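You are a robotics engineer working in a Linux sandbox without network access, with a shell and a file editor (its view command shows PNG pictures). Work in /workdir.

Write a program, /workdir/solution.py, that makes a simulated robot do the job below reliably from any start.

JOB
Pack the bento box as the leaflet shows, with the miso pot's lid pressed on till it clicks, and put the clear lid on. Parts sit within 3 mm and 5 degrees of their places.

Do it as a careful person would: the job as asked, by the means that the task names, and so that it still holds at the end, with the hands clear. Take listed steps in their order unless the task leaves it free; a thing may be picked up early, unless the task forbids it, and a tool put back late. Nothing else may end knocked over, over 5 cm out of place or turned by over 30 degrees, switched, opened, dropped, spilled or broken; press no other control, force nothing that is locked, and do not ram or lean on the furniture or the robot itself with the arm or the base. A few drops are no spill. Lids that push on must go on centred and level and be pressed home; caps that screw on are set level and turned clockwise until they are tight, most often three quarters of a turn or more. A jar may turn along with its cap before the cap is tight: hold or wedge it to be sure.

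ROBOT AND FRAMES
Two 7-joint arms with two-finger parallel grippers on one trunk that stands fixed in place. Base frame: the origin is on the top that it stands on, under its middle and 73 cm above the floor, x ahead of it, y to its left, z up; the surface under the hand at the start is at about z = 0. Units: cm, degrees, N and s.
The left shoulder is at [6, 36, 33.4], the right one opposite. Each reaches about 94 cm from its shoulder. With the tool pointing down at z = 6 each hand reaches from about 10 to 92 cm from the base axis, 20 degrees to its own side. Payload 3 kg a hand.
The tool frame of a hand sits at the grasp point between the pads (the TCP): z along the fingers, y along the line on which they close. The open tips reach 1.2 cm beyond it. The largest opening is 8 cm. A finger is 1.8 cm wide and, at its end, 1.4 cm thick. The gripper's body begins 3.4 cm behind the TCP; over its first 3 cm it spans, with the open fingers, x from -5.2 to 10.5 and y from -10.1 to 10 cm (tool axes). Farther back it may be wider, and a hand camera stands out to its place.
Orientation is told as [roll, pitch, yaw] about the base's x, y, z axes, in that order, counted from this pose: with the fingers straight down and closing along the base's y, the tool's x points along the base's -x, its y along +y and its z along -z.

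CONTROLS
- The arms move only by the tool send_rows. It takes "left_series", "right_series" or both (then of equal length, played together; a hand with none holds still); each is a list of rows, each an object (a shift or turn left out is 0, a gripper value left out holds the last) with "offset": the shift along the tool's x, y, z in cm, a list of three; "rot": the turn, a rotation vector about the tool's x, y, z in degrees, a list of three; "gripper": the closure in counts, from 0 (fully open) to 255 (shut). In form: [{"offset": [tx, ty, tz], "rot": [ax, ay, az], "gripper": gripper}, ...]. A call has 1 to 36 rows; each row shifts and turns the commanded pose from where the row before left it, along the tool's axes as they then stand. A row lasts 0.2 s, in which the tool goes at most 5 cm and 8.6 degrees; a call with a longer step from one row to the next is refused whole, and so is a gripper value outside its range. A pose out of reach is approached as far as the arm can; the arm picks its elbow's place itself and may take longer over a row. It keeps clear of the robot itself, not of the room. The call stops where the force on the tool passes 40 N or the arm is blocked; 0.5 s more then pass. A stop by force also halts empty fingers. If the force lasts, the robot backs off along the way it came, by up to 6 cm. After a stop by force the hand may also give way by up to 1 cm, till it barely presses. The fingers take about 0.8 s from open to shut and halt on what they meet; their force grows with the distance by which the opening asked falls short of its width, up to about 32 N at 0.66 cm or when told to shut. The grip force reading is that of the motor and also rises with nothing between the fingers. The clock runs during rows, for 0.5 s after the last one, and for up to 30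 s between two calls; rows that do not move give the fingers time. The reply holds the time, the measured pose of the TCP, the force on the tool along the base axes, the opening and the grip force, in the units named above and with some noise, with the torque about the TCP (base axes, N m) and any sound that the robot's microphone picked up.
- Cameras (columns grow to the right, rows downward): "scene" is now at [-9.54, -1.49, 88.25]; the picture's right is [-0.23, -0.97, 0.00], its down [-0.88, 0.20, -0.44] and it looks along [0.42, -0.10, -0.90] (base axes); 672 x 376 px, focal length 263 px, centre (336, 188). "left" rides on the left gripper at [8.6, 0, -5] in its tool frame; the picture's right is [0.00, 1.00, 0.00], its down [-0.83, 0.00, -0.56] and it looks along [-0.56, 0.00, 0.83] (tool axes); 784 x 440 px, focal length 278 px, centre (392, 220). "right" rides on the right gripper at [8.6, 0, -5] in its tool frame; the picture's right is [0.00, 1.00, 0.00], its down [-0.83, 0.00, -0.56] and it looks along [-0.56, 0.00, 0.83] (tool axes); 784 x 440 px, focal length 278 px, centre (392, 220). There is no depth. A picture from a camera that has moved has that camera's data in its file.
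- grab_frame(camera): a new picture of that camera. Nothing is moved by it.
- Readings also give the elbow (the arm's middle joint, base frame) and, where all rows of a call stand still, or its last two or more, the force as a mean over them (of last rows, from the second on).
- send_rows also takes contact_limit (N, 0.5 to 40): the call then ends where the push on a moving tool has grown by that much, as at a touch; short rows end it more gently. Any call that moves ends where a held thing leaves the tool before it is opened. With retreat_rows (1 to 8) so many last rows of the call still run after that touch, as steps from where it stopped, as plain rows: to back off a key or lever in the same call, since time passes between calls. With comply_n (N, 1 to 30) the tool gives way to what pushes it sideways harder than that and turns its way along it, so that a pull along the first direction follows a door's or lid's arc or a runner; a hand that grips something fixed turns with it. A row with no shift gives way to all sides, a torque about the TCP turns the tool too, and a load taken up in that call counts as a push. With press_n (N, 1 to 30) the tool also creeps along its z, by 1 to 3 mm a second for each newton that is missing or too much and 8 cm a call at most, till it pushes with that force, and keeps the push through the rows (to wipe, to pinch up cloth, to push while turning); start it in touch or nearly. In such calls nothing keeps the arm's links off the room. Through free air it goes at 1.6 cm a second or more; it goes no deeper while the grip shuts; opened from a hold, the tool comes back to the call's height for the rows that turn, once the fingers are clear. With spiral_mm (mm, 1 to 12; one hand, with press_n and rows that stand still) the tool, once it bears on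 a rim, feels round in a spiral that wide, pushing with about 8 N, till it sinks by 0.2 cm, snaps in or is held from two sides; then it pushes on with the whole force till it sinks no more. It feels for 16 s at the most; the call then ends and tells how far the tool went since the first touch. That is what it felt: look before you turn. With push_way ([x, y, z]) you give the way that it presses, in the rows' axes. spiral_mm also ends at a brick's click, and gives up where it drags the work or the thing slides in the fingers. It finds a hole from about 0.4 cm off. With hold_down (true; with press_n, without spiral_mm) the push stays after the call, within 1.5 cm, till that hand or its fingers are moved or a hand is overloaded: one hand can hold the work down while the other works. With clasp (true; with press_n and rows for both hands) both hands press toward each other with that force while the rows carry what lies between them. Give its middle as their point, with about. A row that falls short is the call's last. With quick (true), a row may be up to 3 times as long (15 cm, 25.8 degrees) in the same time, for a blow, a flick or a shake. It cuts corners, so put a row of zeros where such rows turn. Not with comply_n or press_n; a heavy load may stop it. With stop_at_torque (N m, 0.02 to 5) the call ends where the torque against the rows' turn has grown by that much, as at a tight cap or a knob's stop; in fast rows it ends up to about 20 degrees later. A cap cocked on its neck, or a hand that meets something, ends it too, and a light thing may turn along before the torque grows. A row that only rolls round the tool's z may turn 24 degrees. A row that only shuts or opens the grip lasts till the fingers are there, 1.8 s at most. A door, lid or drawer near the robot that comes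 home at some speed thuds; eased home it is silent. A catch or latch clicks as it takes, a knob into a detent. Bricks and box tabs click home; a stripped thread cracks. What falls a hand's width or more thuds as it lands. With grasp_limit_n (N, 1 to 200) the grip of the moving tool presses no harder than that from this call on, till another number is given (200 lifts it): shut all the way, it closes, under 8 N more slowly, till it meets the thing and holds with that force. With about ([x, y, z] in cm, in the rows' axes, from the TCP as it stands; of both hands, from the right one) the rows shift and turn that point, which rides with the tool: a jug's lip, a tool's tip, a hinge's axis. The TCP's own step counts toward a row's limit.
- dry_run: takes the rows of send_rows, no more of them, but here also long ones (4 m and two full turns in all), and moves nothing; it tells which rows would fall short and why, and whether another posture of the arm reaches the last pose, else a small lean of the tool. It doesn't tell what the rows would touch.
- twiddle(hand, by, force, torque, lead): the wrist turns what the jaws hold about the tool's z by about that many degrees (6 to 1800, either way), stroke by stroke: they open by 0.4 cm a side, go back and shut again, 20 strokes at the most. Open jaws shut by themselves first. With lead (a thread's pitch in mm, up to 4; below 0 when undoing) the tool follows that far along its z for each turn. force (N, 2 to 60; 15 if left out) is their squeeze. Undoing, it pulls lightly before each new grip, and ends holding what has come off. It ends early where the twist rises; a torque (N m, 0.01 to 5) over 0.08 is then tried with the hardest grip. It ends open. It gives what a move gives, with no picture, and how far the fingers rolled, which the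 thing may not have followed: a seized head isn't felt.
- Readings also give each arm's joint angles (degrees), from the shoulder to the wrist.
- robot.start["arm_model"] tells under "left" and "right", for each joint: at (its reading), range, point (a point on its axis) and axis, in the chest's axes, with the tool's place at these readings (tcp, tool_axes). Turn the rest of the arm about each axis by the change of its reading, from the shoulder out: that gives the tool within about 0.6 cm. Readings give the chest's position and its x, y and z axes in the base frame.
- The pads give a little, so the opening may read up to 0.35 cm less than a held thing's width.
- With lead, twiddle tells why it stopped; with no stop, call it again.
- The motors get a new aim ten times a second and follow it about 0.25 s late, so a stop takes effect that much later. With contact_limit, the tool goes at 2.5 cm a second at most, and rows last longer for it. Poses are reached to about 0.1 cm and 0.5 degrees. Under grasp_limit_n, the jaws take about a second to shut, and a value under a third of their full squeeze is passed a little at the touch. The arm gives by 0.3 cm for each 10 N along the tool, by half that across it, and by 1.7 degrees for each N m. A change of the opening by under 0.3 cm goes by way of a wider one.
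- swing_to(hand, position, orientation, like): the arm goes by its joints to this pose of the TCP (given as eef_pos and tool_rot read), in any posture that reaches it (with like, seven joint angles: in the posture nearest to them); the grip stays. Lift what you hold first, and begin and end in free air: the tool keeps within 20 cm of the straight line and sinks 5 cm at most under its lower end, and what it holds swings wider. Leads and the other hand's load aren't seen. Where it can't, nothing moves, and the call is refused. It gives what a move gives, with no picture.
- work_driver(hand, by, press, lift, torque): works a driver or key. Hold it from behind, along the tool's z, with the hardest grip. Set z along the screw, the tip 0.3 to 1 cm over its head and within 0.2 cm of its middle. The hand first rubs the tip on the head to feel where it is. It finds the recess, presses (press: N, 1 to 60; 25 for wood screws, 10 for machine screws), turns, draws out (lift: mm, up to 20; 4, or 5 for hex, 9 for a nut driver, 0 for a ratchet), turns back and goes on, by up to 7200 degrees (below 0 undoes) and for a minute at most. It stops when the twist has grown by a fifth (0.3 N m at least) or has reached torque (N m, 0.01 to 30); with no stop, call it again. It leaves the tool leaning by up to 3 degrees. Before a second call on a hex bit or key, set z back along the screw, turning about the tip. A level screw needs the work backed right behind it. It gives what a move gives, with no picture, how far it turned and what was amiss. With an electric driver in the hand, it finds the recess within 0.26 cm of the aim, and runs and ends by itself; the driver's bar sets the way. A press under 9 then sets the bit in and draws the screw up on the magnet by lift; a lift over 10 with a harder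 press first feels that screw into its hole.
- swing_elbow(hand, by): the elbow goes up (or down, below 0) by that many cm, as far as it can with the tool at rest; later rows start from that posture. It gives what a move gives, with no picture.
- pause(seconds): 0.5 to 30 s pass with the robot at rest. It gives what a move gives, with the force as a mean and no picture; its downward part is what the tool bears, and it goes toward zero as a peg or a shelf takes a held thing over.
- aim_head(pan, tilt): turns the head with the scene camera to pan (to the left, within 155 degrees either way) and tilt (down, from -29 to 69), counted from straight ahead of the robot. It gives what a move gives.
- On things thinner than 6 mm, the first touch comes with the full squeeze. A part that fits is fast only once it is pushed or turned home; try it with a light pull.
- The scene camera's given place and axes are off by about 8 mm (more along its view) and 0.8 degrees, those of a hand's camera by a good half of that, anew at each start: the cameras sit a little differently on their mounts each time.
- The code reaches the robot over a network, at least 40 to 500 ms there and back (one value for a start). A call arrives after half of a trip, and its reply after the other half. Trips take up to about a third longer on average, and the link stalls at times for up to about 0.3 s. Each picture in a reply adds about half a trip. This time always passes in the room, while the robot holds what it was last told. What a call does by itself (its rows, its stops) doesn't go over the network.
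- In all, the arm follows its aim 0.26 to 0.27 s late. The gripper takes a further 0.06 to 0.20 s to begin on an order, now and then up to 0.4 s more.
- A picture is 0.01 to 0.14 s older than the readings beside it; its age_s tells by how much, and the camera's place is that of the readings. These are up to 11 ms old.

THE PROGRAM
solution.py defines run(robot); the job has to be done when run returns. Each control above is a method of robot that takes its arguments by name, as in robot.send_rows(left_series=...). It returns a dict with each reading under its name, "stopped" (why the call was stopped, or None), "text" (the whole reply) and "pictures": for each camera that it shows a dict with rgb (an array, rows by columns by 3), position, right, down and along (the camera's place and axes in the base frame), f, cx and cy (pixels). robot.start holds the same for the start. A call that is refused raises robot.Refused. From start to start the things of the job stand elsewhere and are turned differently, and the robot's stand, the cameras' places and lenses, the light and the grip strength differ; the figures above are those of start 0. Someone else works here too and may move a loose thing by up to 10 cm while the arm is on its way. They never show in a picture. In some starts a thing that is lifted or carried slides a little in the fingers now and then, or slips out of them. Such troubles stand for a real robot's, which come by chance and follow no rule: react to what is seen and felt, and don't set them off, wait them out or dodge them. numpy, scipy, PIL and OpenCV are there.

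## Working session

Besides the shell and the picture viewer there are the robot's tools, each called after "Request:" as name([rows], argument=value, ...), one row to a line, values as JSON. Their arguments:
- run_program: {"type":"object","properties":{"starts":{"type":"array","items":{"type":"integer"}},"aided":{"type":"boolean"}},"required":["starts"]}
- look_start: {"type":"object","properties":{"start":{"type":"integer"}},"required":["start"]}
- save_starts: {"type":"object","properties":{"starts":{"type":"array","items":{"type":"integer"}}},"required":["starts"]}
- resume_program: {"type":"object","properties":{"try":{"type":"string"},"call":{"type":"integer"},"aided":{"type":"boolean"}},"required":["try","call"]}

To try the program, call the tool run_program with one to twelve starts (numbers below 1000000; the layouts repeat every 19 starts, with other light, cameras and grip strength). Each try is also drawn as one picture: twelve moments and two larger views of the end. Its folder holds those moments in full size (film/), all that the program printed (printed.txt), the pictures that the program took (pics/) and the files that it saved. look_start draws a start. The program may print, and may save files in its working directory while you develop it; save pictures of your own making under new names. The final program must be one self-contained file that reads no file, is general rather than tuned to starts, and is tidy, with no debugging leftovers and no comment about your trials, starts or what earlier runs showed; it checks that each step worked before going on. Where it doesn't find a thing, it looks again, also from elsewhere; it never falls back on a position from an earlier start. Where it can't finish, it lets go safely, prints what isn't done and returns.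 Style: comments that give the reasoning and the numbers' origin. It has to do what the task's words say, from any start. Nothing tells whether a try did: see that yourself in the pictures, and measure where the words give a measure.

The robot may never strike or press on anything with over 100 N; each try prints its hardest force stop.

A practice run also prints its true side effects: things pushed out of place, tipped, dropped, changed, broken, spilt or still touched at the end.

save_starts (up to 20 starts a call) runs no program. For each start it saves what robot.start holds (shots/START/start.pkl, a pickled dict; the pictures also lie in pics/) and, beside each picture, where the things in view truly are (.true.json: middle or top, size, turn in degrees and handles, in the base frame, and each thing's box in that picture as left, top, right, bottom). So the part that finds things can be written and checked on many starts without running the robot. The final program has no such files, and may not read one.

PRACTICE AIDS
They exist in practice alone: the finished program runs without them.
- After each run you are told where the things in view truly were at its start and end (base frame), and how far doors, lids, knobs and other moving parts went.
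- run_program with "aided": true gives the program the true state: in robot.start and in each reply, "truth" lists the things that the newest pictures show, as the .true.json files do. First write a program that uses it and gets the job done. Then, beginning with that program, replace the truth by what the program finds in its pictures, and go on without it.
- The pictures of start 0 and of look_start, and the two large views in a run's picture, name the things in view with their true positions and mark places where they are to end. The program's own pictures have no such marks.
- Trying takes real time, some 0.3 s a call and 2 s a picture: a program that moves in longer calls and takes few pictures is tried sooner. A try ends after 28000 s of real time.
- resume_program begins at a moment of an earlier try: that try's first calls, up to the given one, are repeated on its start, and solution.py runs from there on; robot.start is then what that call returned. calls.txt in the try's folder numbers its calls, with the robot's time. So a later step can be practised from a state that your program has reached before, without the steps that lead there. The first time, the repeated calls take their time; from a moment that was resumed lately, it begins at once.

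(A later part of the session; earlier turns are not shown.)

```bash
cd /workdir && wc -l src/*.py && cat src/00_head.py && cat src/10_arm.py
```

```text
   166 src/00_head.py
   292 src/10_arm.py
    27 src/20_truth.py
   450 src/20_vision.py
   274 src/22_tumbled.py
    59 src/25_dev.py
  1264 src/30_job.py
  2532 total
"""Packs the bento box as its leaflet shows. Units: cm, degrees, N."""
import warnings
from collections import namedtuple
from dataclasses import dataclass
from itertools import islice, product

import cv2
import numpy as np
from scipy.ndimage import gaussian_filter1d, minimum_filter1d
from scipy.optimize import least_squares
from scipy.spatial.distance import cdist
from scipy.spatial.transform import Rotation

# The angles of a thing that stands on end are ambiguous, but any of them will do.
warnings.filterwarnings('ignore', 'Gimbal lock')

# An upright thing's pose is [x, y, height of its foot, yaw]. That of a tumbled thing or of a
# tool is [x, y, z, yaw, pitch, roll]; a tool's pitch is a lean about the line on which it closes.


@dataclass(frozen=True)
class Part:
    name: str
    size: tuple          # along its own x, y and z; the fingers close along y
    period: int          # turn after which it is the same again; 0 for a round thing
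    bite: float = 0.0    # how far the finger tips go down past its top
    force: float = 8.0   # squeeze: food is soft, the cups are thin
    drop: float = 0.0    # height from which it is let go in the box

    @property
    def large(self):
        return self.size[0] > 10


@dataclass(eq=False)
class Thing:
    part: Part
    pose: np.ndarray
    place: np.ndarray = None   # in the box's frame, once it has been packed
    home: np.ndarray = None    # where it last stood before it was lifted
    fallen: bool = False       # whether it has ever fallen, or fallen over

    @property
    def tumbled(self):
        return len(self.pose) == 6

    @property
    def middle(self):
        return middle_of(self.part, self.pose)


# The fingers flare out 1.9 cm above their tips and would wedge against the box's wall,
# so the wide pieces are held by their top and let go a little above the floor.
BOX = Part('bento box', (24.4, 18.4, 4.8), 180)
LONG_DIVIDER = Part('long divider', (23.4, 0.4, 3.8), 180, 1.7, 200)
SHORT_DIVIDER = Part('short divider', (17.4, 0.4, 3.8), 180, 1.7, 200)
RICE = Part('rice roll', (3.0, 5.0, 3.0), 180, 0.9, 8, 0.25)
OMELETTE = Part('omelette slice', (3.2, 4.8, 2.4), 180, 0.75, 8, 0.45)
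GREEN_CUP = Part('green side cup', (4.75, 4.75, 2.1), 0, 0.55, 5, 0.5)
ORANGE_CUP = Part('orange side cup', (4.75, 4.75, 2.1), 0, 0.55, 5, 0.5)
MEATBALL = Part('meatball', (3.1, 3.1, 2.8), 0, 1.55, 3)
TOMATO = Part('cherry tomato', (2.9, 2.9, 2.6), 0, 1.45, 6)
SUSHI = Part('sushi roll', (3.1, 3.1, 2.6), 360, 1.6, 6, 0.15)
POT = Part('miso pot', (2.8, 2.8, 2.6), 0, 1.6, 8, 0.15)
POT_LID = Part('pot lid', (3.1, 3.1, 1.1), 0, 0.8, 200)
CLEAR_LID = Part('bento lid', (25.4, 19.4, 3.3), 180, 1.3, 200)
SHEET = Part('leaflet', (42.0, 0.0, 26.2), 180)   # its pose is that of its lower edge

FLOOR = 0.5        # the box's floor above the table
RIM = 4.8          # and its rim
CUP_RIM = 2.6      # a side cup's rim, in the box
RACK = 1.0         # the dividers' foot in their rack
BOARD = 0.8        # the chopping board's top above the table
COVERED = 3.8      # the clear lid's foot when it is home on the box
LEAN = 0.577       # the leaflet leans back by 30 degrees: this much for each cm of height

DIVIDERS = (LONG_DIVIDER, SHORT_DIVIDER)
CUPS = (GREEN_CUP, ORANGE_CUP)
BALLS = (TOMATO, MEATBALL)
# What sits in or on another part, and how far above that part's foot.
SEATS = {MEATBALL: (ORANGE_CUP, 0.4), TOMATO: (GREEN_CUP, 0.4), POT_LID: (POT, 2.0)}

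# The leaflet's steps in their order, each with its place as measured on the
# leaflet's plan: from the box's middle to the right, away from the reader, up, turn.
LEAFLET = [
    (LONG_DIVIDER, (0, 0, FLOOR, 0)),
    (SHORT_DIVIDER, (0, 0, FLOOR, 90)),
    (RICE, (-9.6, 4.5, FLOOR, 0)),
    (RICE, (-6.0, 4.5, FLOOR, 0)),
    (RICE, (-2.4, 4.5, FLOOR, 0)),
    (OMELETTE, (-8.3, -4.5, FLOOR, 0)),
    (OMELETTE, (-3.7, -4.5, FLOOR, 0)),
    (ORANGE_CUP, (8.7, 4.5, FLOOR, 0)),
    (GREEN_CUP, (3.3, 4.5, FLOOR, 0)),
    (MEATBALL, (8.7, 4.5, FLOOR + 0.4, 0)),
    (TOMATO, (3.3, 4.5, FLOOR + 0.4, 0)),
    (SUSHI, (2.4, -4.5, FLOOR, 0)),
    (SUSHI, (6.0, -4.5, FLOOR, 0)),
    (POT, (9.6, -4.5, FLOOR, 0)),
    (POT_LID, (9.6, -4.5, FLOOR + 2.0, 0)),
    (CLEAR_LID, (0, 0, COVERED, 0)),
]


class Trouble(Exception):
    """A step that could not be done."""


def wrap(angle, period=360):
    return (angle + period / 2) % period - period / 2


def heading(yaw):
    return np.array([np.cos(np.radians(yaw)), np.sin(np.radians(yaw))])


def bearing(vector):
    return np.degrees(np.arctan2(vector[1], vector[0]))


def apart(a, b):
    """Distance between two places, seen from above."""
    return float(np.hypot(a[0] - b[0], a[1] - b[1]))


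def attitude(pose):
    return Rotation.from_euler('ZYX', np.append(pose[3:], [0, 0])[:3], degrees=True)


def placed(pose, points):
    """Points of a thing's own frame, in the base frame."""
    return np.asarray(points, float) @ attitude(pose).as_matrix().T + pose[:3]


def frame(pose):
    """A pose as a 4 x 4 matrix. A tool's frame is then that of an upright thing in its grip."""
    return np.block([[attitude(pose).as_matrix(), np.c_[pose[:3]]], [0, 0, 0, 1]])


def pose_of(matrix):
    return np.append(matrix[:3, 3], Rotation.from_matrix(matrix[:3, :3]).as_euler('ZYX', degrees=True))


def tilt(pose):
    return np.degrees(np.arccos(np.clip(frame(pose)[2, 2], -1, 1)))


def middle_of(part, pose):
    return placed(pose, [0, 0, part.size[2] / 2])


def compose(pose, inner):
    """The pose of what sits at `inner` in the frame of a thing at `pose`."""
    if len(pose) == 6:
        return pose_of(frame(pose) @ frame(inner))
    return np.r_[placed(pose, inner[:3]), pose[3] + inner[3], inner[4:]]


def relative(pose, other):
    """The pose `other` in the frame of a thing at `pose`."""
    if len(pose) == 6:
        return pose_of(np.linalg.inv(frame(pose)) @ frame(other))
    c, s = heading(pose[3])
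    x, y, z = other[:3] - pose[:3]
    return np.r_[c * x + s * y, c * y - s * x, z, other[3] - pose[3], other[4:]]

# ------------------------------------------------------------------ the arms

SHOULDERS = {'left': np.array([6.0, 36.0, 33.4]), 'right': np.array([6.0, -36.0, 33.4])}
CAMERA_MOUNT = np.array([8.62, 0.0, -5.05])
CAMERA_DOWN = 34.2   # the pitch at which a hand's camera looks straight down
TIP = 1.2            # the finger tips beyond the TCP
FARTHEST = 66.0      # x that the wrist's top may reach: the wall behind the leaflet is at 75
TRAVEL = 8.5         # TCP height at which the finger tips clear the box's rim by 2.5 cm


def tool_axes(yaw, pitch, roll=0.0):
    turn = Rotation.from_euler('xyz', [roll, pitch, yaw], degrees=True)
    return turn.as_matrix() @ np.diag([-1.0, 1.0, -1.0])


def tool_for_camera(x, y, z, yaw, pitch):
    """The tool's pose that puts its camera at x, y, z."""
    return np.r_[np.array([x, y, z]) - tool_axes(yaw, pitch) @ CAMERA_MOUNT, yaw, pitch, 0]


def raised(tool, z):
    return np.r_[tool[:2], z, tool[3:]]


def swung(tool, pivot, turn):
    """The tool's pose after a turn (a rotation vector in the base's axes) about a point."""
    rotation = Rotation.from_rotvec(turn, degrees=True)
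    axes = rotation.as_matrix() @ tool_axes(*tool[3:]) @ tool_axes(0, 0)
    roll, pitch, yaw = Rotation.from_matrix(axes).as_euler('xyz', degrees=True)
    return np.r_[pivot + rotation.apply(tool[:3] - pivot), tool[3] + wrap(yaw - tool[3]), pitch, roll]


def hand_blocks(opening):
    """The hand as blocks (lowest and highest corner) in the tool's frame, for y >= 0.

    The first three are the body, the electronics and the camera; the others make
    a finger, which is 1.4 thick and from 1.9 above its tip flares by 0.7 for each cm.
    """
    blocks = [[[-2.7, -1, -12], [2.7, 10.1, -3.4]],
              [[-5.7, -1, -12], [-2.7, 3.5, -5.2]],
              [[2.7, -1, -12], [11.0, 2.4, -5.7]]]
    for flare in (0, 0.15, 0.3, 0.45, 0.6, 0.75, 0.9, 1.2):
        lowest = TIP - (1.85 + flare / 0.7 if flare else 0)
        blocks.append([[-0.9, opening / 2, -3.4], [0.9, opening / 2 + 1.38 + flare, lowest]])
    return np.array(blocks)


# Points along the lower edges of the hand's body; with them, the finger tips and the wrist.
BODY = np.array([[x, side * high[1], high[2]] for low, high in hand_blocks(0)[:3]
                 for x in (low[0], high[0]) for side in np.linspace(-1, 1, 5)])
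HAND = np.vstack([BODY, [-0.9, 0, TIP], [0.9, 0, TIP],
                  *([*5.5 * heading(turn), z] for turn in range(0, 360, 45) for z in (-12, -21, -31))])


class Arm:
    """One arm. Rows are steps from the commanded pose, so that pose is tracked here."""

    def __init__(self, robot, side):
        self.robot, self.side = robot, side
        self.sign = 1 if side == 'right' else -1
        self.shoulder = SHOULDERS[side]
        self.other_shoulder = SHOULDERS['left' if side == 'right' else 'right']
        self.aim = np.zeros(6)
        self.holding = False
        self.clicks = 0
        self.leaflet = None   # its pose, once it has been seen
        self._read(robot.start)
        self._adopt()

    def _read(self, reply):
        def reading(name):
            return reply[f'{self.side}_{name}']
        roll, pitch, yaw = reading('tool_rot')
        self.at = np.r_[reading('eef_pos'), self.aim[3] + wrap(yaw - self.aim[3]), pitch, roll]
        self.opening = reading('opening')
        self.joints = reading('joint angles')
        text = reply.get('text', '')
        self.text = text  # DEV
        self.force = np.array(reply.get(f'{self.side}_mean force', reading('wrist_force')))  # DEV
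        self.torque = np.array(reading('torque'))  # DEV
        self.clicks += any(line.startswith('heard') and ('snap' in line or 'click' in line)
                           for line in text.splitlines())
        if 'left the tool' in text or self.opening < 0.15:
            self.holding = False

    def _adopt(self):
        """After a stop, or a pose out of reach, the robot goes on from where it is."""
        self.aim = self.at.copy()

    def _rows(self, way, step, turn):
        """Rows through the poses of `way`, each with the pose that it ends at."""
        rows, last, axes = [], self.aim, tool_axes(*self.aim[3:])
        for goal in way:
            start = last
            count = max(np.linalg.norm(goal[:3] - start[:3]) / step,
                        np.linalg.norm(goal[3:] - start[3:]) / turn, 1)
            for pose in np.linspace(start, goal, int(np.ceil(count)) + 1)[1:]:
                new_axes = tool_axes(*pose[3:])
                rot = Rotation.from_matrix(axes.T @ new_axes).as_rotvec(degrees=True)
                row = {'offset': (axes.T @ (pose[:3] - last[:3])).tolist(), 'rot': rot.tolist()}
                rows.append((row, pose))
                last, axes = pose, new_axes
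        return rows

    def _send(self, rows, **options):
        reply = self.robot.send_rows(**{f'{self.side}_series': rows}, **options)
        self._read(reply)
        return reply['stopped']

    def move(self, *way, step=4.0, opening=None, **options):
        """Goes through the poses in straight lines. Tells whether it got to the last."""
        rows = self._rows([np.asarray(pose, float) for pose in way], step, turn=6.5)
        if opening is not None:
            # The fingers are empty; under a grasp limit they would close too slowly.
            rows[0][0]['gripper'], options['grasp_limit_n'] = self._counts(opening), 200
        for first in range(0, len(rows), 36):
            batch = rows[first:first + 36]
            self.aim = batch[-1][1]
            stopped = self._send([row for row, _ in batch], **options)
            if (stopped or np.linalg.norm(self.at[:3] - self.aim[:3]) > 0.6
                    or np.abs(self.at[3:] - self.aim[3:]).max() > 3):
                self._adopt()
                return False
        return True

    def feel_to(self, goal, limit=3.0, step=0.5):
        """Goes slowly to `goal`, unless it touches something with `limit` first."""
        return self.move(self.aim + goal - self.at, step=step, contact_limit=limit)

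    def trim(self, goal, within=0.06, level=0.12):
        """Takes out what is read to be left of the way to `goal`. Tells whether it moved freely.

        The joints stick and slip by about 1 mm, so a full correction would overshoot.
        """
        for _ in range(5 if level > 0.1 else 8):
            error = goal - self.at
            if np.hypot(*error[:2]) < within and abs(error[2]) < level and abs(error[3]) < 5 * within:
                break
            if not self.move(self.aim + 0.65 * error, contact_limit=3):
                return False
        return True

    def drag(self, shift, force):
        """Moves by `shift` while pressing down; the first rows let the push build up."""
        self.move(*[self.aim] * 3, self.aim + shift, step=0.1, press_n=force)
        self._adopt()

    @staticmethod
    def _counts(opening):
        return int(round(255 * (1 - min(max(opening, 0), 8) / 8)))

    def open_to(self, opening):
        self.holding = False
        if self._send([{'gripper': self._counts(opening)}]):
            self._adopt()

    def shut(self, force):
        if self._send([{'gripper': 255}], grasp_limit_n=force):
            self._adopt()

    def rest(self, seconds=0.5):
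        self._read(self.robot.pause(seconds=seconds))

    def azimuth(self, place):
        return bearing(place[:2] - self.shoulder[:2])

    def yaw_for(self, place, yaw):
        """`yaw` plus the whole turns that the last joint needs (its range: -209 to 119)."""
        middle = self.azimuth(place) + self.sign * 45
        return middle + wrap(yaw - middle)

    def reach(self, tool):
        """How far (cm) a pose lies within what the arm reaches with its elbow up.

        From the arm's model: the wrist is 20.7 behind the TCP and 8.8 to the side
        of the tool's axis, and can be from 21.1 to 71.9 away from the shoulder.
        """
        along = tool_axes(*tool[3:])[:, 2]
        flange = tool[:3] - 20.7 * along - self.shoulder
        outward = np.append(flange[:2], 0)
        outward -= (outward @ along) * along
        wrist = np.linalg.norm(flange - 8.8 * outward / np.linalg.norm(outward))
        return min(wrist - 21.3, 70.5 - wrist)

    def room(self, tool):
        """How much farther ahead a pose could lie, before the back wall or the leaflet is too near."""
        axes = tool_axes(*tool[3:])
        room = FARTHEST - tool[0] + 31 * axes[0, 2]
        if self.leaflet is None:
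            return room
        x, y, z = attitude(self.leaflet).inv().apply(HAND @ axes.T + tool[:3] - self.leaflet[:3]).T
        facing = (np.abs(x) < SHEET.size[0] / 2 + 1.5) & (z < SHEET.size[2] + 1.5)
        return (LEAN * z - y - 0.8)[facing].min(initial=room)

    def ease(self, tool):
        """Like `reach`, with the room ahead and the last joint's range counted in."""
        return min(self.reach(tool), 3 * self.room(tool) + 0.1,
                   (150 - abs(tool[3] - self.azimuth(tool) - self.sign * 45)) / 10)

    def base_gap(self, tool):
        """How far the hand's body is from the axis of the other arm's base; it needs about 10 cm."""
        points = BODY @ tool_axes(*tool[3:]).T + tool[:3]
        return np.hypot(*(points[:, :2] - self.other_shoulder[:2]).T).min()

    def eased(self, tool):
        """A pose shifted till it is in easy reach, and clear of what is ahead and of the other arm's base."""
        tool = tool + [min(self.room(tool), 0), 0, 0, 0, 0, 0]
        for _ in range(40):
            if self.reach(tool) < 1.5:
                tool[:2] += heading(self.azimuth(tool)) * (1 if apart(tool, self.shoulder) < 50 else -1)
            elif self.base_gap(tool) < 12:
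                tool[:2] += heading(bearing(tool[:2] - self.other_shoulder[:2]))
            else:
                break
        return tool + [min(self.room(tool), 0), 0, 0, 0, 0, 0]

    def can_follow(self, *way):
        """Asks the robot whether all of this way is in reach and clear of itself."""
        rows = [row for row, _ in self._rows(way, step=25.0, turn=60.0)]
        return 'fall short' not in self.robot.dry_run(**{f'{self.side}_series': rows})['text']

    def route(self, start, goal, height=TRAVEL):
        """A way from one pose to another: up, across and down.

        It bends round the arm's own shoulder, which the tool can't come near. Near the
        other arm's base it goes straight in and out, and turns only from 25 cm off,
        where even the clear lid's corners pass.
        """
        height = max(height, min(start[2], goal[2]))
        rise, arrive = (raised(pose, max(height, pose[2])) for pose in (start, goal))
        leave, come = rise.copy(), arrive.copy()
        for pose in (leave, come):
            away = pose[:2] - self.other_shoulder[:2]
            pose[:2] += heading(bearing(away)) * max(25 - np.hypot(*away), 0)
        across = np.linspace(leave, come, int(max(apart(leave, come) / 12, abs(come[3] - leave[3]) / 20)) + 2)
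        nearest = min(apart(leave, self.shoulder), apart(come, self.shoulder), 40)
        for pose in across[1:-1]:
            pose[:2] += heading(self.azimuth(pose)) * max(nearest - apart(pose, self.shoulder), 0)
            pose[:] = self.eased(pose)
        way, last = [], start
        for pose in [rise, *across, arrive, goal]:
            if np.abs(pose - last).max() > 0.02:
                way.append(pose)
                last = pose
        return way or [goal]

    def travel(self, goal, height=TRAVEL, **options):
        return self.move(*self.route(self.aim, np.asarray(goal, float), height), **options)

    def rise(self, height=TRAVEL, step=1.5):
        """Goes straight up, to `height` and by 3 cm at least."""
        return self.move(raised(self.aim, max(height, self.aim[2] + 3)), step=step)

    def swing(self, x, y, z, yaw):
        """Goes by the joints to an upright pose, with the elbow in the upright plane through it.

        The two links are 32.66 and 39.28 long. The hand has to be empty.
        """
        pose = np.array([x, y, z, yaw, 0, 0], float)
        azimuth, out, up = self.azimuth(pose), apart(pose, self.shoulder) - 8.8, z - 12.7
        span = min(np.hypot(out, up), 70)
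        elbow = 206.8 - np.degrees(np.arccos((32.66**2 + 39.28**2 - span**2) / (2 * 32.66 * 39.28)))
        upper = bearing([up, out]) - 14.6 - np.degrees(
            np.arccos((32.66**2 + span**2 - 39.28**2) / (2 * 32.66 * span)))
        like = [self.sign * azimuth, upper, 0, elbow, 0, 180 - upper - elbow, self.sign * (azimuth - yaw)]
        self.rise(16, 4)
        try:
            self._read(self.robot.swing_to(hand=self.side, position=pose[:3].tolist(),
                                           orientation=[0, 0, float(wrap(yaw))],
                                           like=[float(angle) for angle in like]))
        except self.robot.Refused:
            return False
        self.at[3] = yaw + wrap(self.at[3] - yaw)
        self.aim = pose if np.abs(self.at - pose).max() < 1 else self.at.copy()
        return self.aim is pose

    def lift_elbow(self, sunk=40):
        """Near its shoulder the arm lets its elbow sink outward, where it could meet a wall."""
        if abs(self.joints[2]) >= sunk:
            radius = np.clip(apart(self.aim, self.shoulder), 36, 65)
            place = self.shoulder[:2] + radius * heading(self.azimuth(self.aim))
            self.swing(*place, 22, self.yaw_for(place, self.aim[3]))

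    def park(self):
        """Waits on its own side of the table, so high that the other arm passes below."""
        spot = np.r_[(50.0, -37, 58) if self.side == 'right' else (42.0, 46, 42), 0, 0, 0]
        if np.abs(self.aim - spot).max() < 1:
            return
        self.rise(16, 4)
        if not (self.travel(spot, height=16) or self.swing(*spot[:4])):
            raise Trouble(f'the {self.side} arm does not get out of the way')
```

```bash
cd /workdir && sed -n 1,420p src/30_job.py
```

```text
# ------------------------------------------------------------------ gripping

# tool: the tool's pose; width: of the thing between the fingers; opening: before
# closing; flaw: what speaks against it, on the scale of `Packer.effort`.
Grip = namedtuple('Grip', 'arm tool width opening flaw', defaults=[0.0])
HOVER = 4.6   # the last look is taken from this far above a grip
MEETING = np.array([34.0, 0.0, 22.0])   # where a divider changes hands: well within both arms' reach


def clearance(tool, opening, obstacles):
    """Least distance between the hand and the obstacles' points, or the board's level."""
    axes, blocks = tool_axes(*tool[3:]), hand_blocks(opening)
    lowest = tool[2] + np.minimum(blocks[:3, 0] * axes[2], blocks[:3, 1] * axes[2]).sum(1).min()
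    points = (obstacles[np.hypot(*(obstacles[:, :2] - tool[:2]).T) < 15] - tool[:3]) @ axes
    points[:, 1] = np.abs(points[:, 1])
    beyond = np.maximum(blocks[:, None, 0] - points, points - blocks[:, None, 1])
    gaps = np.linalg.norm(np.maximum(beyond, 0), axis=2) + np.minimum(beyond.max(2), 0)
    return min(gaps.min(initial=9.0), lowest - BOARD)


def wall_points(part, pose, inset=0.0):
    """Points all over a thing's sides."""
    a, b, height = np.array(part.size) - [2 * inset, 2 * inset, 0]
    if part is CLEAR_LID:
        height = 1.3
    if part.period == 180:
        corners = np.array([[a, b], [-a, b], [-a, -b], [a, -b], [a, b]]) / 2
        edge = np.vstack([np.linspace(p, q, int(apart(p, q) / 0.6) + 2)
                          for p, q in zip(corners, corners[1:])])
    else:
        edge = heading(np.arange(0, 360, 15)).T * a / 2
    return placed(pose, np.vstack([np.c_[edge, np.full(len(edge), z)] for z in np.arange(height, 0, -1.0)]))


def covers(part, pose, point, margin=0.0):
    """Whether a point lies within a thing's outline, seen from above."""
    middle = middle_of(part, pose)
    x, y, z = np.abs(attitude(pose).inv().apply(np.append(point[:2] - middle[:2], 0)))
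    a, b, c = np.array(part.size) / 2 + margin
    return z < c and (x < a and y < b if part.period == 180 else np.hypot(x, y) < a)


def lowest_tip(tool, opening):
    return placed(tool, list(product((-0.9, 0.9), (-opening / 2 - 1.4, opening / 2 + 1.4), [-TIP])))[:, 2].min()


def drawn_back(tool, by):
    """The pose `by` cm higher in the plane between the fingers."""
    return np.r_[placed(tool * [1, 1, 1, 1, 0, 1], [0, 0, by]), tool[3:]]


def holds(part):
    """Every way in which fingers can close on a part, in its own frame.

    Each is the hand's turn, roll and lean, the width between the fingers and the point that they meet.
    """
    height = part.size[2]
    if part is CLEAR_LID:
        return [((turn, 0, lean), 1.2, (0, 0, height)) for turn in (0, 180) for lean in (0, 15, 25, 33, 40)]
    if part in DIVIDERS:
        # One that has to change hands is held 7 cm off its middle, to leave room for the other hand.
        return [((turn, roll, 0), height if roll % 180 else part.size[1], (x, 0, height / 2 + 1.5 * heading(roll)[0]))
                for turn in (0, 180) for roll in (0, 90, 180, 270) for x in ((-7, 7) if roll else (0, -3, 3, -6, 6))]
    turns = [*product(range(0, 360, 90 if part.period == 180 else 15), [0]), (0, 90), (0, -90)]
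    return [((turn, roll, lean), height if roll else part.size[turn % 180 == 0], (0, 0, height / 2))
            for turn, roll in turns for lean in range(-180, 180, 5)]


def righting_lean(held):
    """The tool's pose, at the origin, whose lean makes a thing held at `held` as upright as it can."""
    up = frame(held)[:3, 2]
    return np.array([0, 0, 0, 0, np.clip(bearing([up[2], -up[0]]), -35, 55), 0])


def tool_to_put(goal, held, like):
    """The tool's pose, near `like`, that brings a thing held at `held` (in its frame) to `goal`."""
    tool = np.r_[compose(goal, relative(held, np.zeros(4))), like[4:]]
    tool[3] = like[3] + wrap(tool[3] - like[3])
    return tool


# ------------------------------------------------------------------ the table

# Places from which the hand's camera looks down to search the table; the first
# three take in all of it, the others look past what the fingers may have hidden.
STATIONS = [(38, -5, 40), (40, -33, 34), (31, 20, 34),
            (46, 8, 34), (38, 28, 30), (46, -18, 32), (28, -32, 32), (22, 8, 30), (48, -40, 36)]
# Things that are easily told go first; a doubtful one can't then be taken to lie on them.
SEARCH_ORDER = (CLEAR_LID, POT_LID, GREEN_CUP, ORANGE_CUP, OMELETTE, SUSHI, RICE, POT,
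                LONG_DIVIDER, SHORT_DIVIDER, TOMATO, MEATBALL)
SURE = 0.4    # likeness times the outline's support, above which a thing counts as seen


class Table:
    """What is where, as seen by the hands' cameras."""

    def __init__(self, robot):
        self.robot = robot
        self.arms = {side: Arm(robot, side) for side in ('right', 'left')}
        self.mounts, self.colours = {}, {}
        self.arm = None      # the one at work; the other waits out of its way
        self.box = None
        self.things = []

    @property
    def other(self):
        return next(arm for arm in self.arms.values() if arm is not self.arm)

    def look(self, load=3.3):
        arm = self.arm
        picture = self.robot.grab_frame(camera=arm.side)['pictures'][arm.side]
        view = View(picture, arm.at[:3], self.mounts.get(arm.side, np.zeros(6)), arm.opening, load * arm.holding)
        self.colours[arm.side] = table_colour(view, self.colours.get(arm.side))
        if self.colours[arm.side] is None:
            raise Trouble('the table is not to be seen')
        view.balance(self.colours[arm.side])
        return view

    def look_from(self, x, y, z, yaw=0.0, pitch=CAMERA_DOWN):
        """Looks with the camera there, or as near to that as the arm gets with ease."""
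        arm = self.arm
        tool = tool_for_camera(x, y, z, yaw, pitch)
        tool[3] = arm.yaw_for(tool, yaw)
        arm.travel(arm.eased(tool), opening=None if arm.holding else 8)
        return self.look()

    def look_down_on(self, place, z, pitch=24.0):
        """Looks straight down on a place, with as little turning of the hand as will do.

        At the usual pitch the place shows well clear of the fingers.
        """
        arm = self.arm
        if arm.holding:
            # A load is kept level, so the camera stands back instead.
            back = (z - RIM) * np.tan(np.radians(25.5 - arm.aim[4]))
            return self.look_from(*place[:2] - back * heading(arm.aim[3]), z, *arm.aim[3:5])

        def awkwardness(yaw):
            tool = tool_for_camera(*place[:2], z, yaw, pitch)
            return (abs(yaw - arm.aim[3]) + 60 * max(0, 3 - arm.ease(tool))
                    + 60 * max(0, 12 - arm.base_gap(tool)))
        yaws = [arm.aim[3], *arm.sign * np.arange(0.0, 181, 45)]
        return self.look_from(*place[:2], z, min(yaws, key=awkwardness), pitch)

    def look_round(self, place, z):
        """Four pictures of a place: from above, and from 29 degrees to both sides and behind."""
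        views = [self.look_down_on(place, z)]
        yaw = self.arm.aim[3]
        for turn, pitch in ((90, 24), (180, 5), (270, 24)):
            views.append(self.look_from(*place[:2] + 0.55 * z * heading(yaw + turn), z, yaw, pitch))
        return views

    def use(self, arm):
        if arm is self.arm:
            return
        for other in self.arms.values():
            if other is not arm:
                other.park()
        self.arm = arm
        if self.box is None:
            # The hand starts above the leaflet, which stands 26 cm high.
            arm.move(raised(arm.aim, max(arm.aim[2], 34)))
        elif arm.side not in self.mounts:
            self.calibrate()

    def calibrate(self):
        """Finds how the camera really sits on the hand: it may be off by up to 1 cm.

        Shifted views tell the camera's turn, turned views its shift.
        """
        s = self.arm.sign
        for _ in range(3):
            views = [self.look_from(self.box[0] + dx, self.box[1] + dy, *rest) for dx, dy, *rest in (
                (3, 14 * s, 27), (3, -14 * s, 27), (-6, 0, 20, 0, 0),
                (0, -11 * s, 19, 90 * s, 0), (9, 0, 20, 180 * s, 0))]
            mount, box, agreement = calibrate(views, self.box)
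            note('calibrated', self.arm.side, mount, box, agreement)  # DEV
            # The box may have been moved between the pictures; one more has to bear them out.
            if agreement > 0.4:
                self.mounts[self.arm.side] = mount
                self.set_box(box)
                self.locate_box()
                if apart(box, self.box) < 0.25:
                    return
            else:
                self.find_box()
        raise Trouble('the box does not keep still enough to set the camera by')

    def packed(self, part):
        return next((thing for thing in self.things if thing.part is part and thing.place is not None), None)

    def seat(self, part):
        """The packed thing that `part` belongs in or on, if any."""
        return self.packed(SEATS[part][0]) if part in SEATS else None

    def foot_height(self, view, part, pose):
        """What a thing stands on: its seat, the box's floor, the rack, the board or the table."""
        if part in (BOX, CLEAR_LID):
            return 0.0
        if self.seat(part) and apart(self.seat(part).pose, pose) < 1.5:
            return FLOOR + SEATS[part][1]
        if covers(BOX, self.box, pose):
            return FLOOR
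        if part in DIVIDERS:
            return RACK
        around = view.project(pose[:3] * [1, 1, 0] + ring(*np.add(part.size[:2], 1.6), BOARD))[None]
        board, table = (view.sample(view.paint(paint), around).sum() for paint in ('board', 'table'))
        return BOARD if board > table else 0.0

    @staticmethod
    def measure(view, part, pose):
        """Fits a thing that is near `pose`. Gives its pose, and how sure it is to be there."""
        pose, agreement = fit(view, part, pose, (0, 1, 3) if part.period == 180 else (0, 1))
        if part is SUSHI:
            turn = filling_turn(view, pose)
            if turn is None:
                return pose, 0.0
            pose[3] += wrap(turn - pose[3])
        return pose, agreement * min(likeness(view, part, pose), 1)

    def candidates(self, view, part, middle, radius):
        """(sureness, pose) of all that looks like `part` near a place, the surest first."""
        level = {BOX: 0, CLEAR_LID: 0, LONG_DIVIDER: RACK, SHORT_DIVIDER: RACK}.get(part, BOARD / 2)
        found = []
        for pose in matches(view, part, middle, radius, level):
            foot = self.foot_height(view, part, pose)
            ray = pose[:3] + [0, 0, part.size[2] * 0.7] - view.position
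            pose[:3] += ray * (foot - level) / ray[2]
            pose, sureness = self.measure(view, part, pose)
            found.append((sureness, pose))
        return sorted(found, key=lambda entry: -entry[0])

    def taken(self, part, pose, but=None):
        """Whether this place is known to hold another thing that `part` doesn't stack with."""
        stacks = [{top, seat} for top, (seat, _) in SEATS.items()]
        return any(covers(thing.part, thing.pose, pose, 0.5) or covers(part, pose, thing.middle)
                   for thing in self.things
                   if thing is not but and not (thing.place is not None and {part, thing.part} in stacks))

    def believable(self, sureness, pose):
        """The box's walls mirror things, so it takes more to believe in one there."""
        return sureness > SURE + 0.15 * covers(BOX, self.box, pose, 1.0)

    def find_box(self):
        for station in STATIONS:
            view = self.look_from(*station)
            for pose in matches(view, BOX, view.position, 22, 0)[:2]:
                # Till the camera is set, the box may seem 1 cm too high or too low.
                pose, agreement = fit(view, BOX, pose, (0, 1, 2, 3), 1.0)
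                if agreement * likeness(view, BOX, pose) > 0.65:
                    self.set_box(pose * [1, 1, 0, 1])
                    return
        raise Trouble('the box is not to be found')

    def find_leaflet(self):
        """It stands beyond the box, where a leaning hand could meet it."""
        for shift in (0, 12, -12):
            view = self.look_from(self.box[0] + 8, self.box[1] + shift, 40, 0, 20)
            for pose in matches(view, SHEET, self.box + [26, 0, 0, 0], 16, 0)[:2]:
                pose, agreement = fit(view, SHEET, pose, reach=1.5)
                note('leaflet', pose, agreement, likeness(view, SHEET, pose))  # DEV
                if agreement * likeness(view, SHEET, pose) > SURE:
                    for arm in self.arms.values():
                        arm.leaflet = pose
                    return
        raise Trouble('the leaflet is not to be found')

    def set_box(self, pose):
        """The box is the same both ways round; its x axis is taken to point to the right."""
        pose[3] = -90 + wrap(pose[3] + 90, 180)
        for thing in self.things:
            if covers(BOX, self.box, thing.middle):
                thing.pose = compose(pose, relative(self.box, thing.pose))
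        self.box = pose

    def see_box(self, view):
        """Measures the box again. Tells whether the picture showed it well."""
        pose, sureness = fit(view, BOX, self.box, reach=0.5)
        if sureness < 0.55:
            for sureness, pose in self.candidates(view, BOX, self.box, 13)[:1]:
                sureness -= 0.1
        note('   box', pose - self.box, sureness, DEV.error(BOX, pose))  # DEV
        if sureness >= 0.55:
            self.set_box(pose)
        return sureness >= 0.55

    def locate_box(self):
        """Measures the box with all of its rim in view, looking again if it has moved."""
        low = 31 if self.arm.holding else 26
        for z in (low, low + 9, low + 2):
            before = self.box
            if (self.see_box(self.look_down_on(self.box, z, CAMERA_DOWN))
                    and apart(before, self.box) < 2 and z < low + 9):
                return
        self.find_box()

    def box_still(self, view):
        """Whether a close, slanting picture (good to 0.2 cm) shows the box where it was."""
        pose, agreement = fit(view, BOX, self.box, reach=0.5, strict=False)
        note('   box still?', pose - self.box, agreement, DEV.error(BOX, self.box))  # DEV
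        return agreement > 0.45 and apart(pose, self.box) < 0.3 and abs(pose[3] - self.box[3]) < 1.3

    def survey(self):
        """Finds all that is still to be packed, looking from one station after another."""
        wanted = [part for part, _ in LEAFLET]
        self.things = [thing for thing in self.things if thing.place is not None]
        for thing in self.things:
            wanted.remove(thing.part)
        views = [self.look_from(*station) for station in STATIONS[:2]]
        for station in STATIONS[2:]:
            views.append(self.look_from(*station))
            for part in SEARCH_ORDER:
                found = [entry for view in views if part in wanted
                         for entry in self.candidates(view, part, view.position, 0.75 * view.position[2])]
                for sureness, pose in sorted(found, key=lambda entry: -entry[0]):
                    if part in wanted and not self.taken(part, pose) and self.believable(sureness, pose):
                        self.things.append(Thing(part, pose))
                        wanted.remove(part)
                        note('found', part.name, pose, sureness, DEV.error(part, pose))  # DEV
            if not wanted:
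                return
            views = []
        raise Trouble('not found: ' + ', '.join(part.name for part in wanted))

    def seek(self, view, thing, near, radius):
        """(sureness, pose) of the best match for an upright thing near a place that is not another thing."""
        return next((entry for entry in self.candidates(view, thing.part, near, radius)
                     if not self.taken(thing.part, entry[1], thing)), (0.0, thing.pose))

    def see(self, view, thing, radius=13.0):
        """Measures a thing again, where it was or else near by. Tells whether it was seen."""
        part = thing.part
        pose, sureness = self.measure(view, part, thing.pose)
        if sureness < SURE + 0.15:
            other = self.seek(view, thing, thing.pose, radius)
            if other[0] > sureness + 0.1:
                sureness, pose = other
        note('   see', part.name, pose, '%.2f' % sureness, DEV.error(part, pose))  # DEV
        if sureness > SURE:
            pose[3] = thing.pose[3] + (wrap(pose[3] - thing.pose[3], part.period) if part.period else 0)
            thing.pose = pose
        return sureness > SURE

    def see_divider(self, thing):
        """Measures the loose dividers near this one. Tells whether it was seen.

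        With an end hidden, one passes for the other; so each has to show both its ends.
        """
        around = thing.pose
        for back, z in ((3.5, 24), (7.0, 27), (0.5, 22)):
            view = self.look_from(around[0] - back, around[1], z, wrap(around[3] + 90, 180), 14)
            for divider in self.things:
                if divider.part in DIVIDERS and divider.place is None and not divider.tumbled:
                    poses = (between_ends(view, divider.part, pose)
                             for sureness, pose in self.candidates(view, divider.part, around, 13) if sureness > SURE)
                    pose = next((pose for pose in poses if pose is not None), None)
                    note('   ends', divider.part.name, None if pose is None else DEV.error(divider.part, pose))  # DEV
                    if pose is not None:
                        divider.pose = np.append(pose[:3], divider.pose[3] + wrap(pose[3] - divider.pose[3], 180))
            if thing.pose is not around:
                return True
        return False

    def inspect(self, thing):
        """Measures the box, then a thing in it (a ball with its cup) from above. Tells whether it was seen."""
        self.locate_box()
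        # The lamp may glare in one picture, so the next is taken from a little aside.
        for shift, z in (((0, 0), 18), ((1.5, 1.5), 21), ((-1.5, -1.5), 17), ((0, 0), 24)):
            view = self.look_down_on(thing.pose[:2] + shift, z)
            if self.see(view, thing, 2.0):
                cup = self.seat(thing.part) if thing.part in BALLS else None
                group = [thing, cup] if cup and self.see(view, cup, 2.0) else [thing]
                # The rim in the same picture cancels the arm's error, but the part
                # of it that shows from so near is too small to be trusted far.
                rim, agreement = fit(view, BOX, self.box, reach=0.2)
                note('   rim', rim - self.box, agreement)  # DEV
                if agreement > 0.3 and apart(rim, self.box) < 0.2 and abs(rim[3] - self.box[3]) < 0.6:
                    for each in group:
                        each.pose = compose(self.box, relative(rim, each.pose))
                return True
        return False

    def clues(self, views, thing):
        known = [Thing(BOX, self.box), Thing(SHEET, self.arm.leaflet), *self.things]
        return [Clues(view, thing.part, [other for other in known if other is not thing]) for view in views]

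    def examine(self, thing, near):
        """Looks all round a place for a thing that may lie anyhow. Tells whether it is there."""
        part = thing.part
        for radius in (12, 5) if part.large else (6, 3):
            views = self.look_round(near, 32 if part.large else 18)
            # A fall may have pushed the neighbours about.
            for other in self.things:
                if not (other is thing or other.tumbled or other.part.large) and apart(other.pose, near) < 8:
                    self.see(views[0], other, 2.5)
            clues = self.clues(views, thing)
            score, pose = best_pose(clues, part, near, radius)
            aside, near = apart(near, middle_of(part, pose)), middle_of(part, pose)
            note('   examine', part.name, '%.2f' % score, near, pose[3:], 'tilt %.0f' % tilt(pose), DEV.lying(part, near))  # DEV
            if score < FAINT.get(part, 0.55):
                return False
            if aside < radius / 2:
                break
        expected, thing.pose = frame(thing.pose)[:3, 2], self.standing(clues, part, pose)
        if part in MARKED and tilt(thing.pose) < 40:
            upright = is_marked(views[0], part, thing.pose) == MARKED[part]
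        else:
            # On its side it hides both faces; a wrong guess shows once it has been stood up.
            upright = part not in MARKED or frame(pose)[:3, 2] @ expected > 0
        if not upright:
            thing.pose = rolled(part, thing.pose, 180)
        thing.fallen |= thing.tumbled
        note('   LIES', thing.pose, 'tilt %.0f' % tilt(thing.pose))  # DEV
        return True

    def standing(self, clues, part, pose):
        """The upright pose of a thing, if standing on the ground agrees with the pictures about as well as `pose`."""
        if part in DIVIDERS or tilt(pose) > 32:
            return pose
        level = np.r_[middle_of(part, pose)[:2], 0, pose[3]]
```

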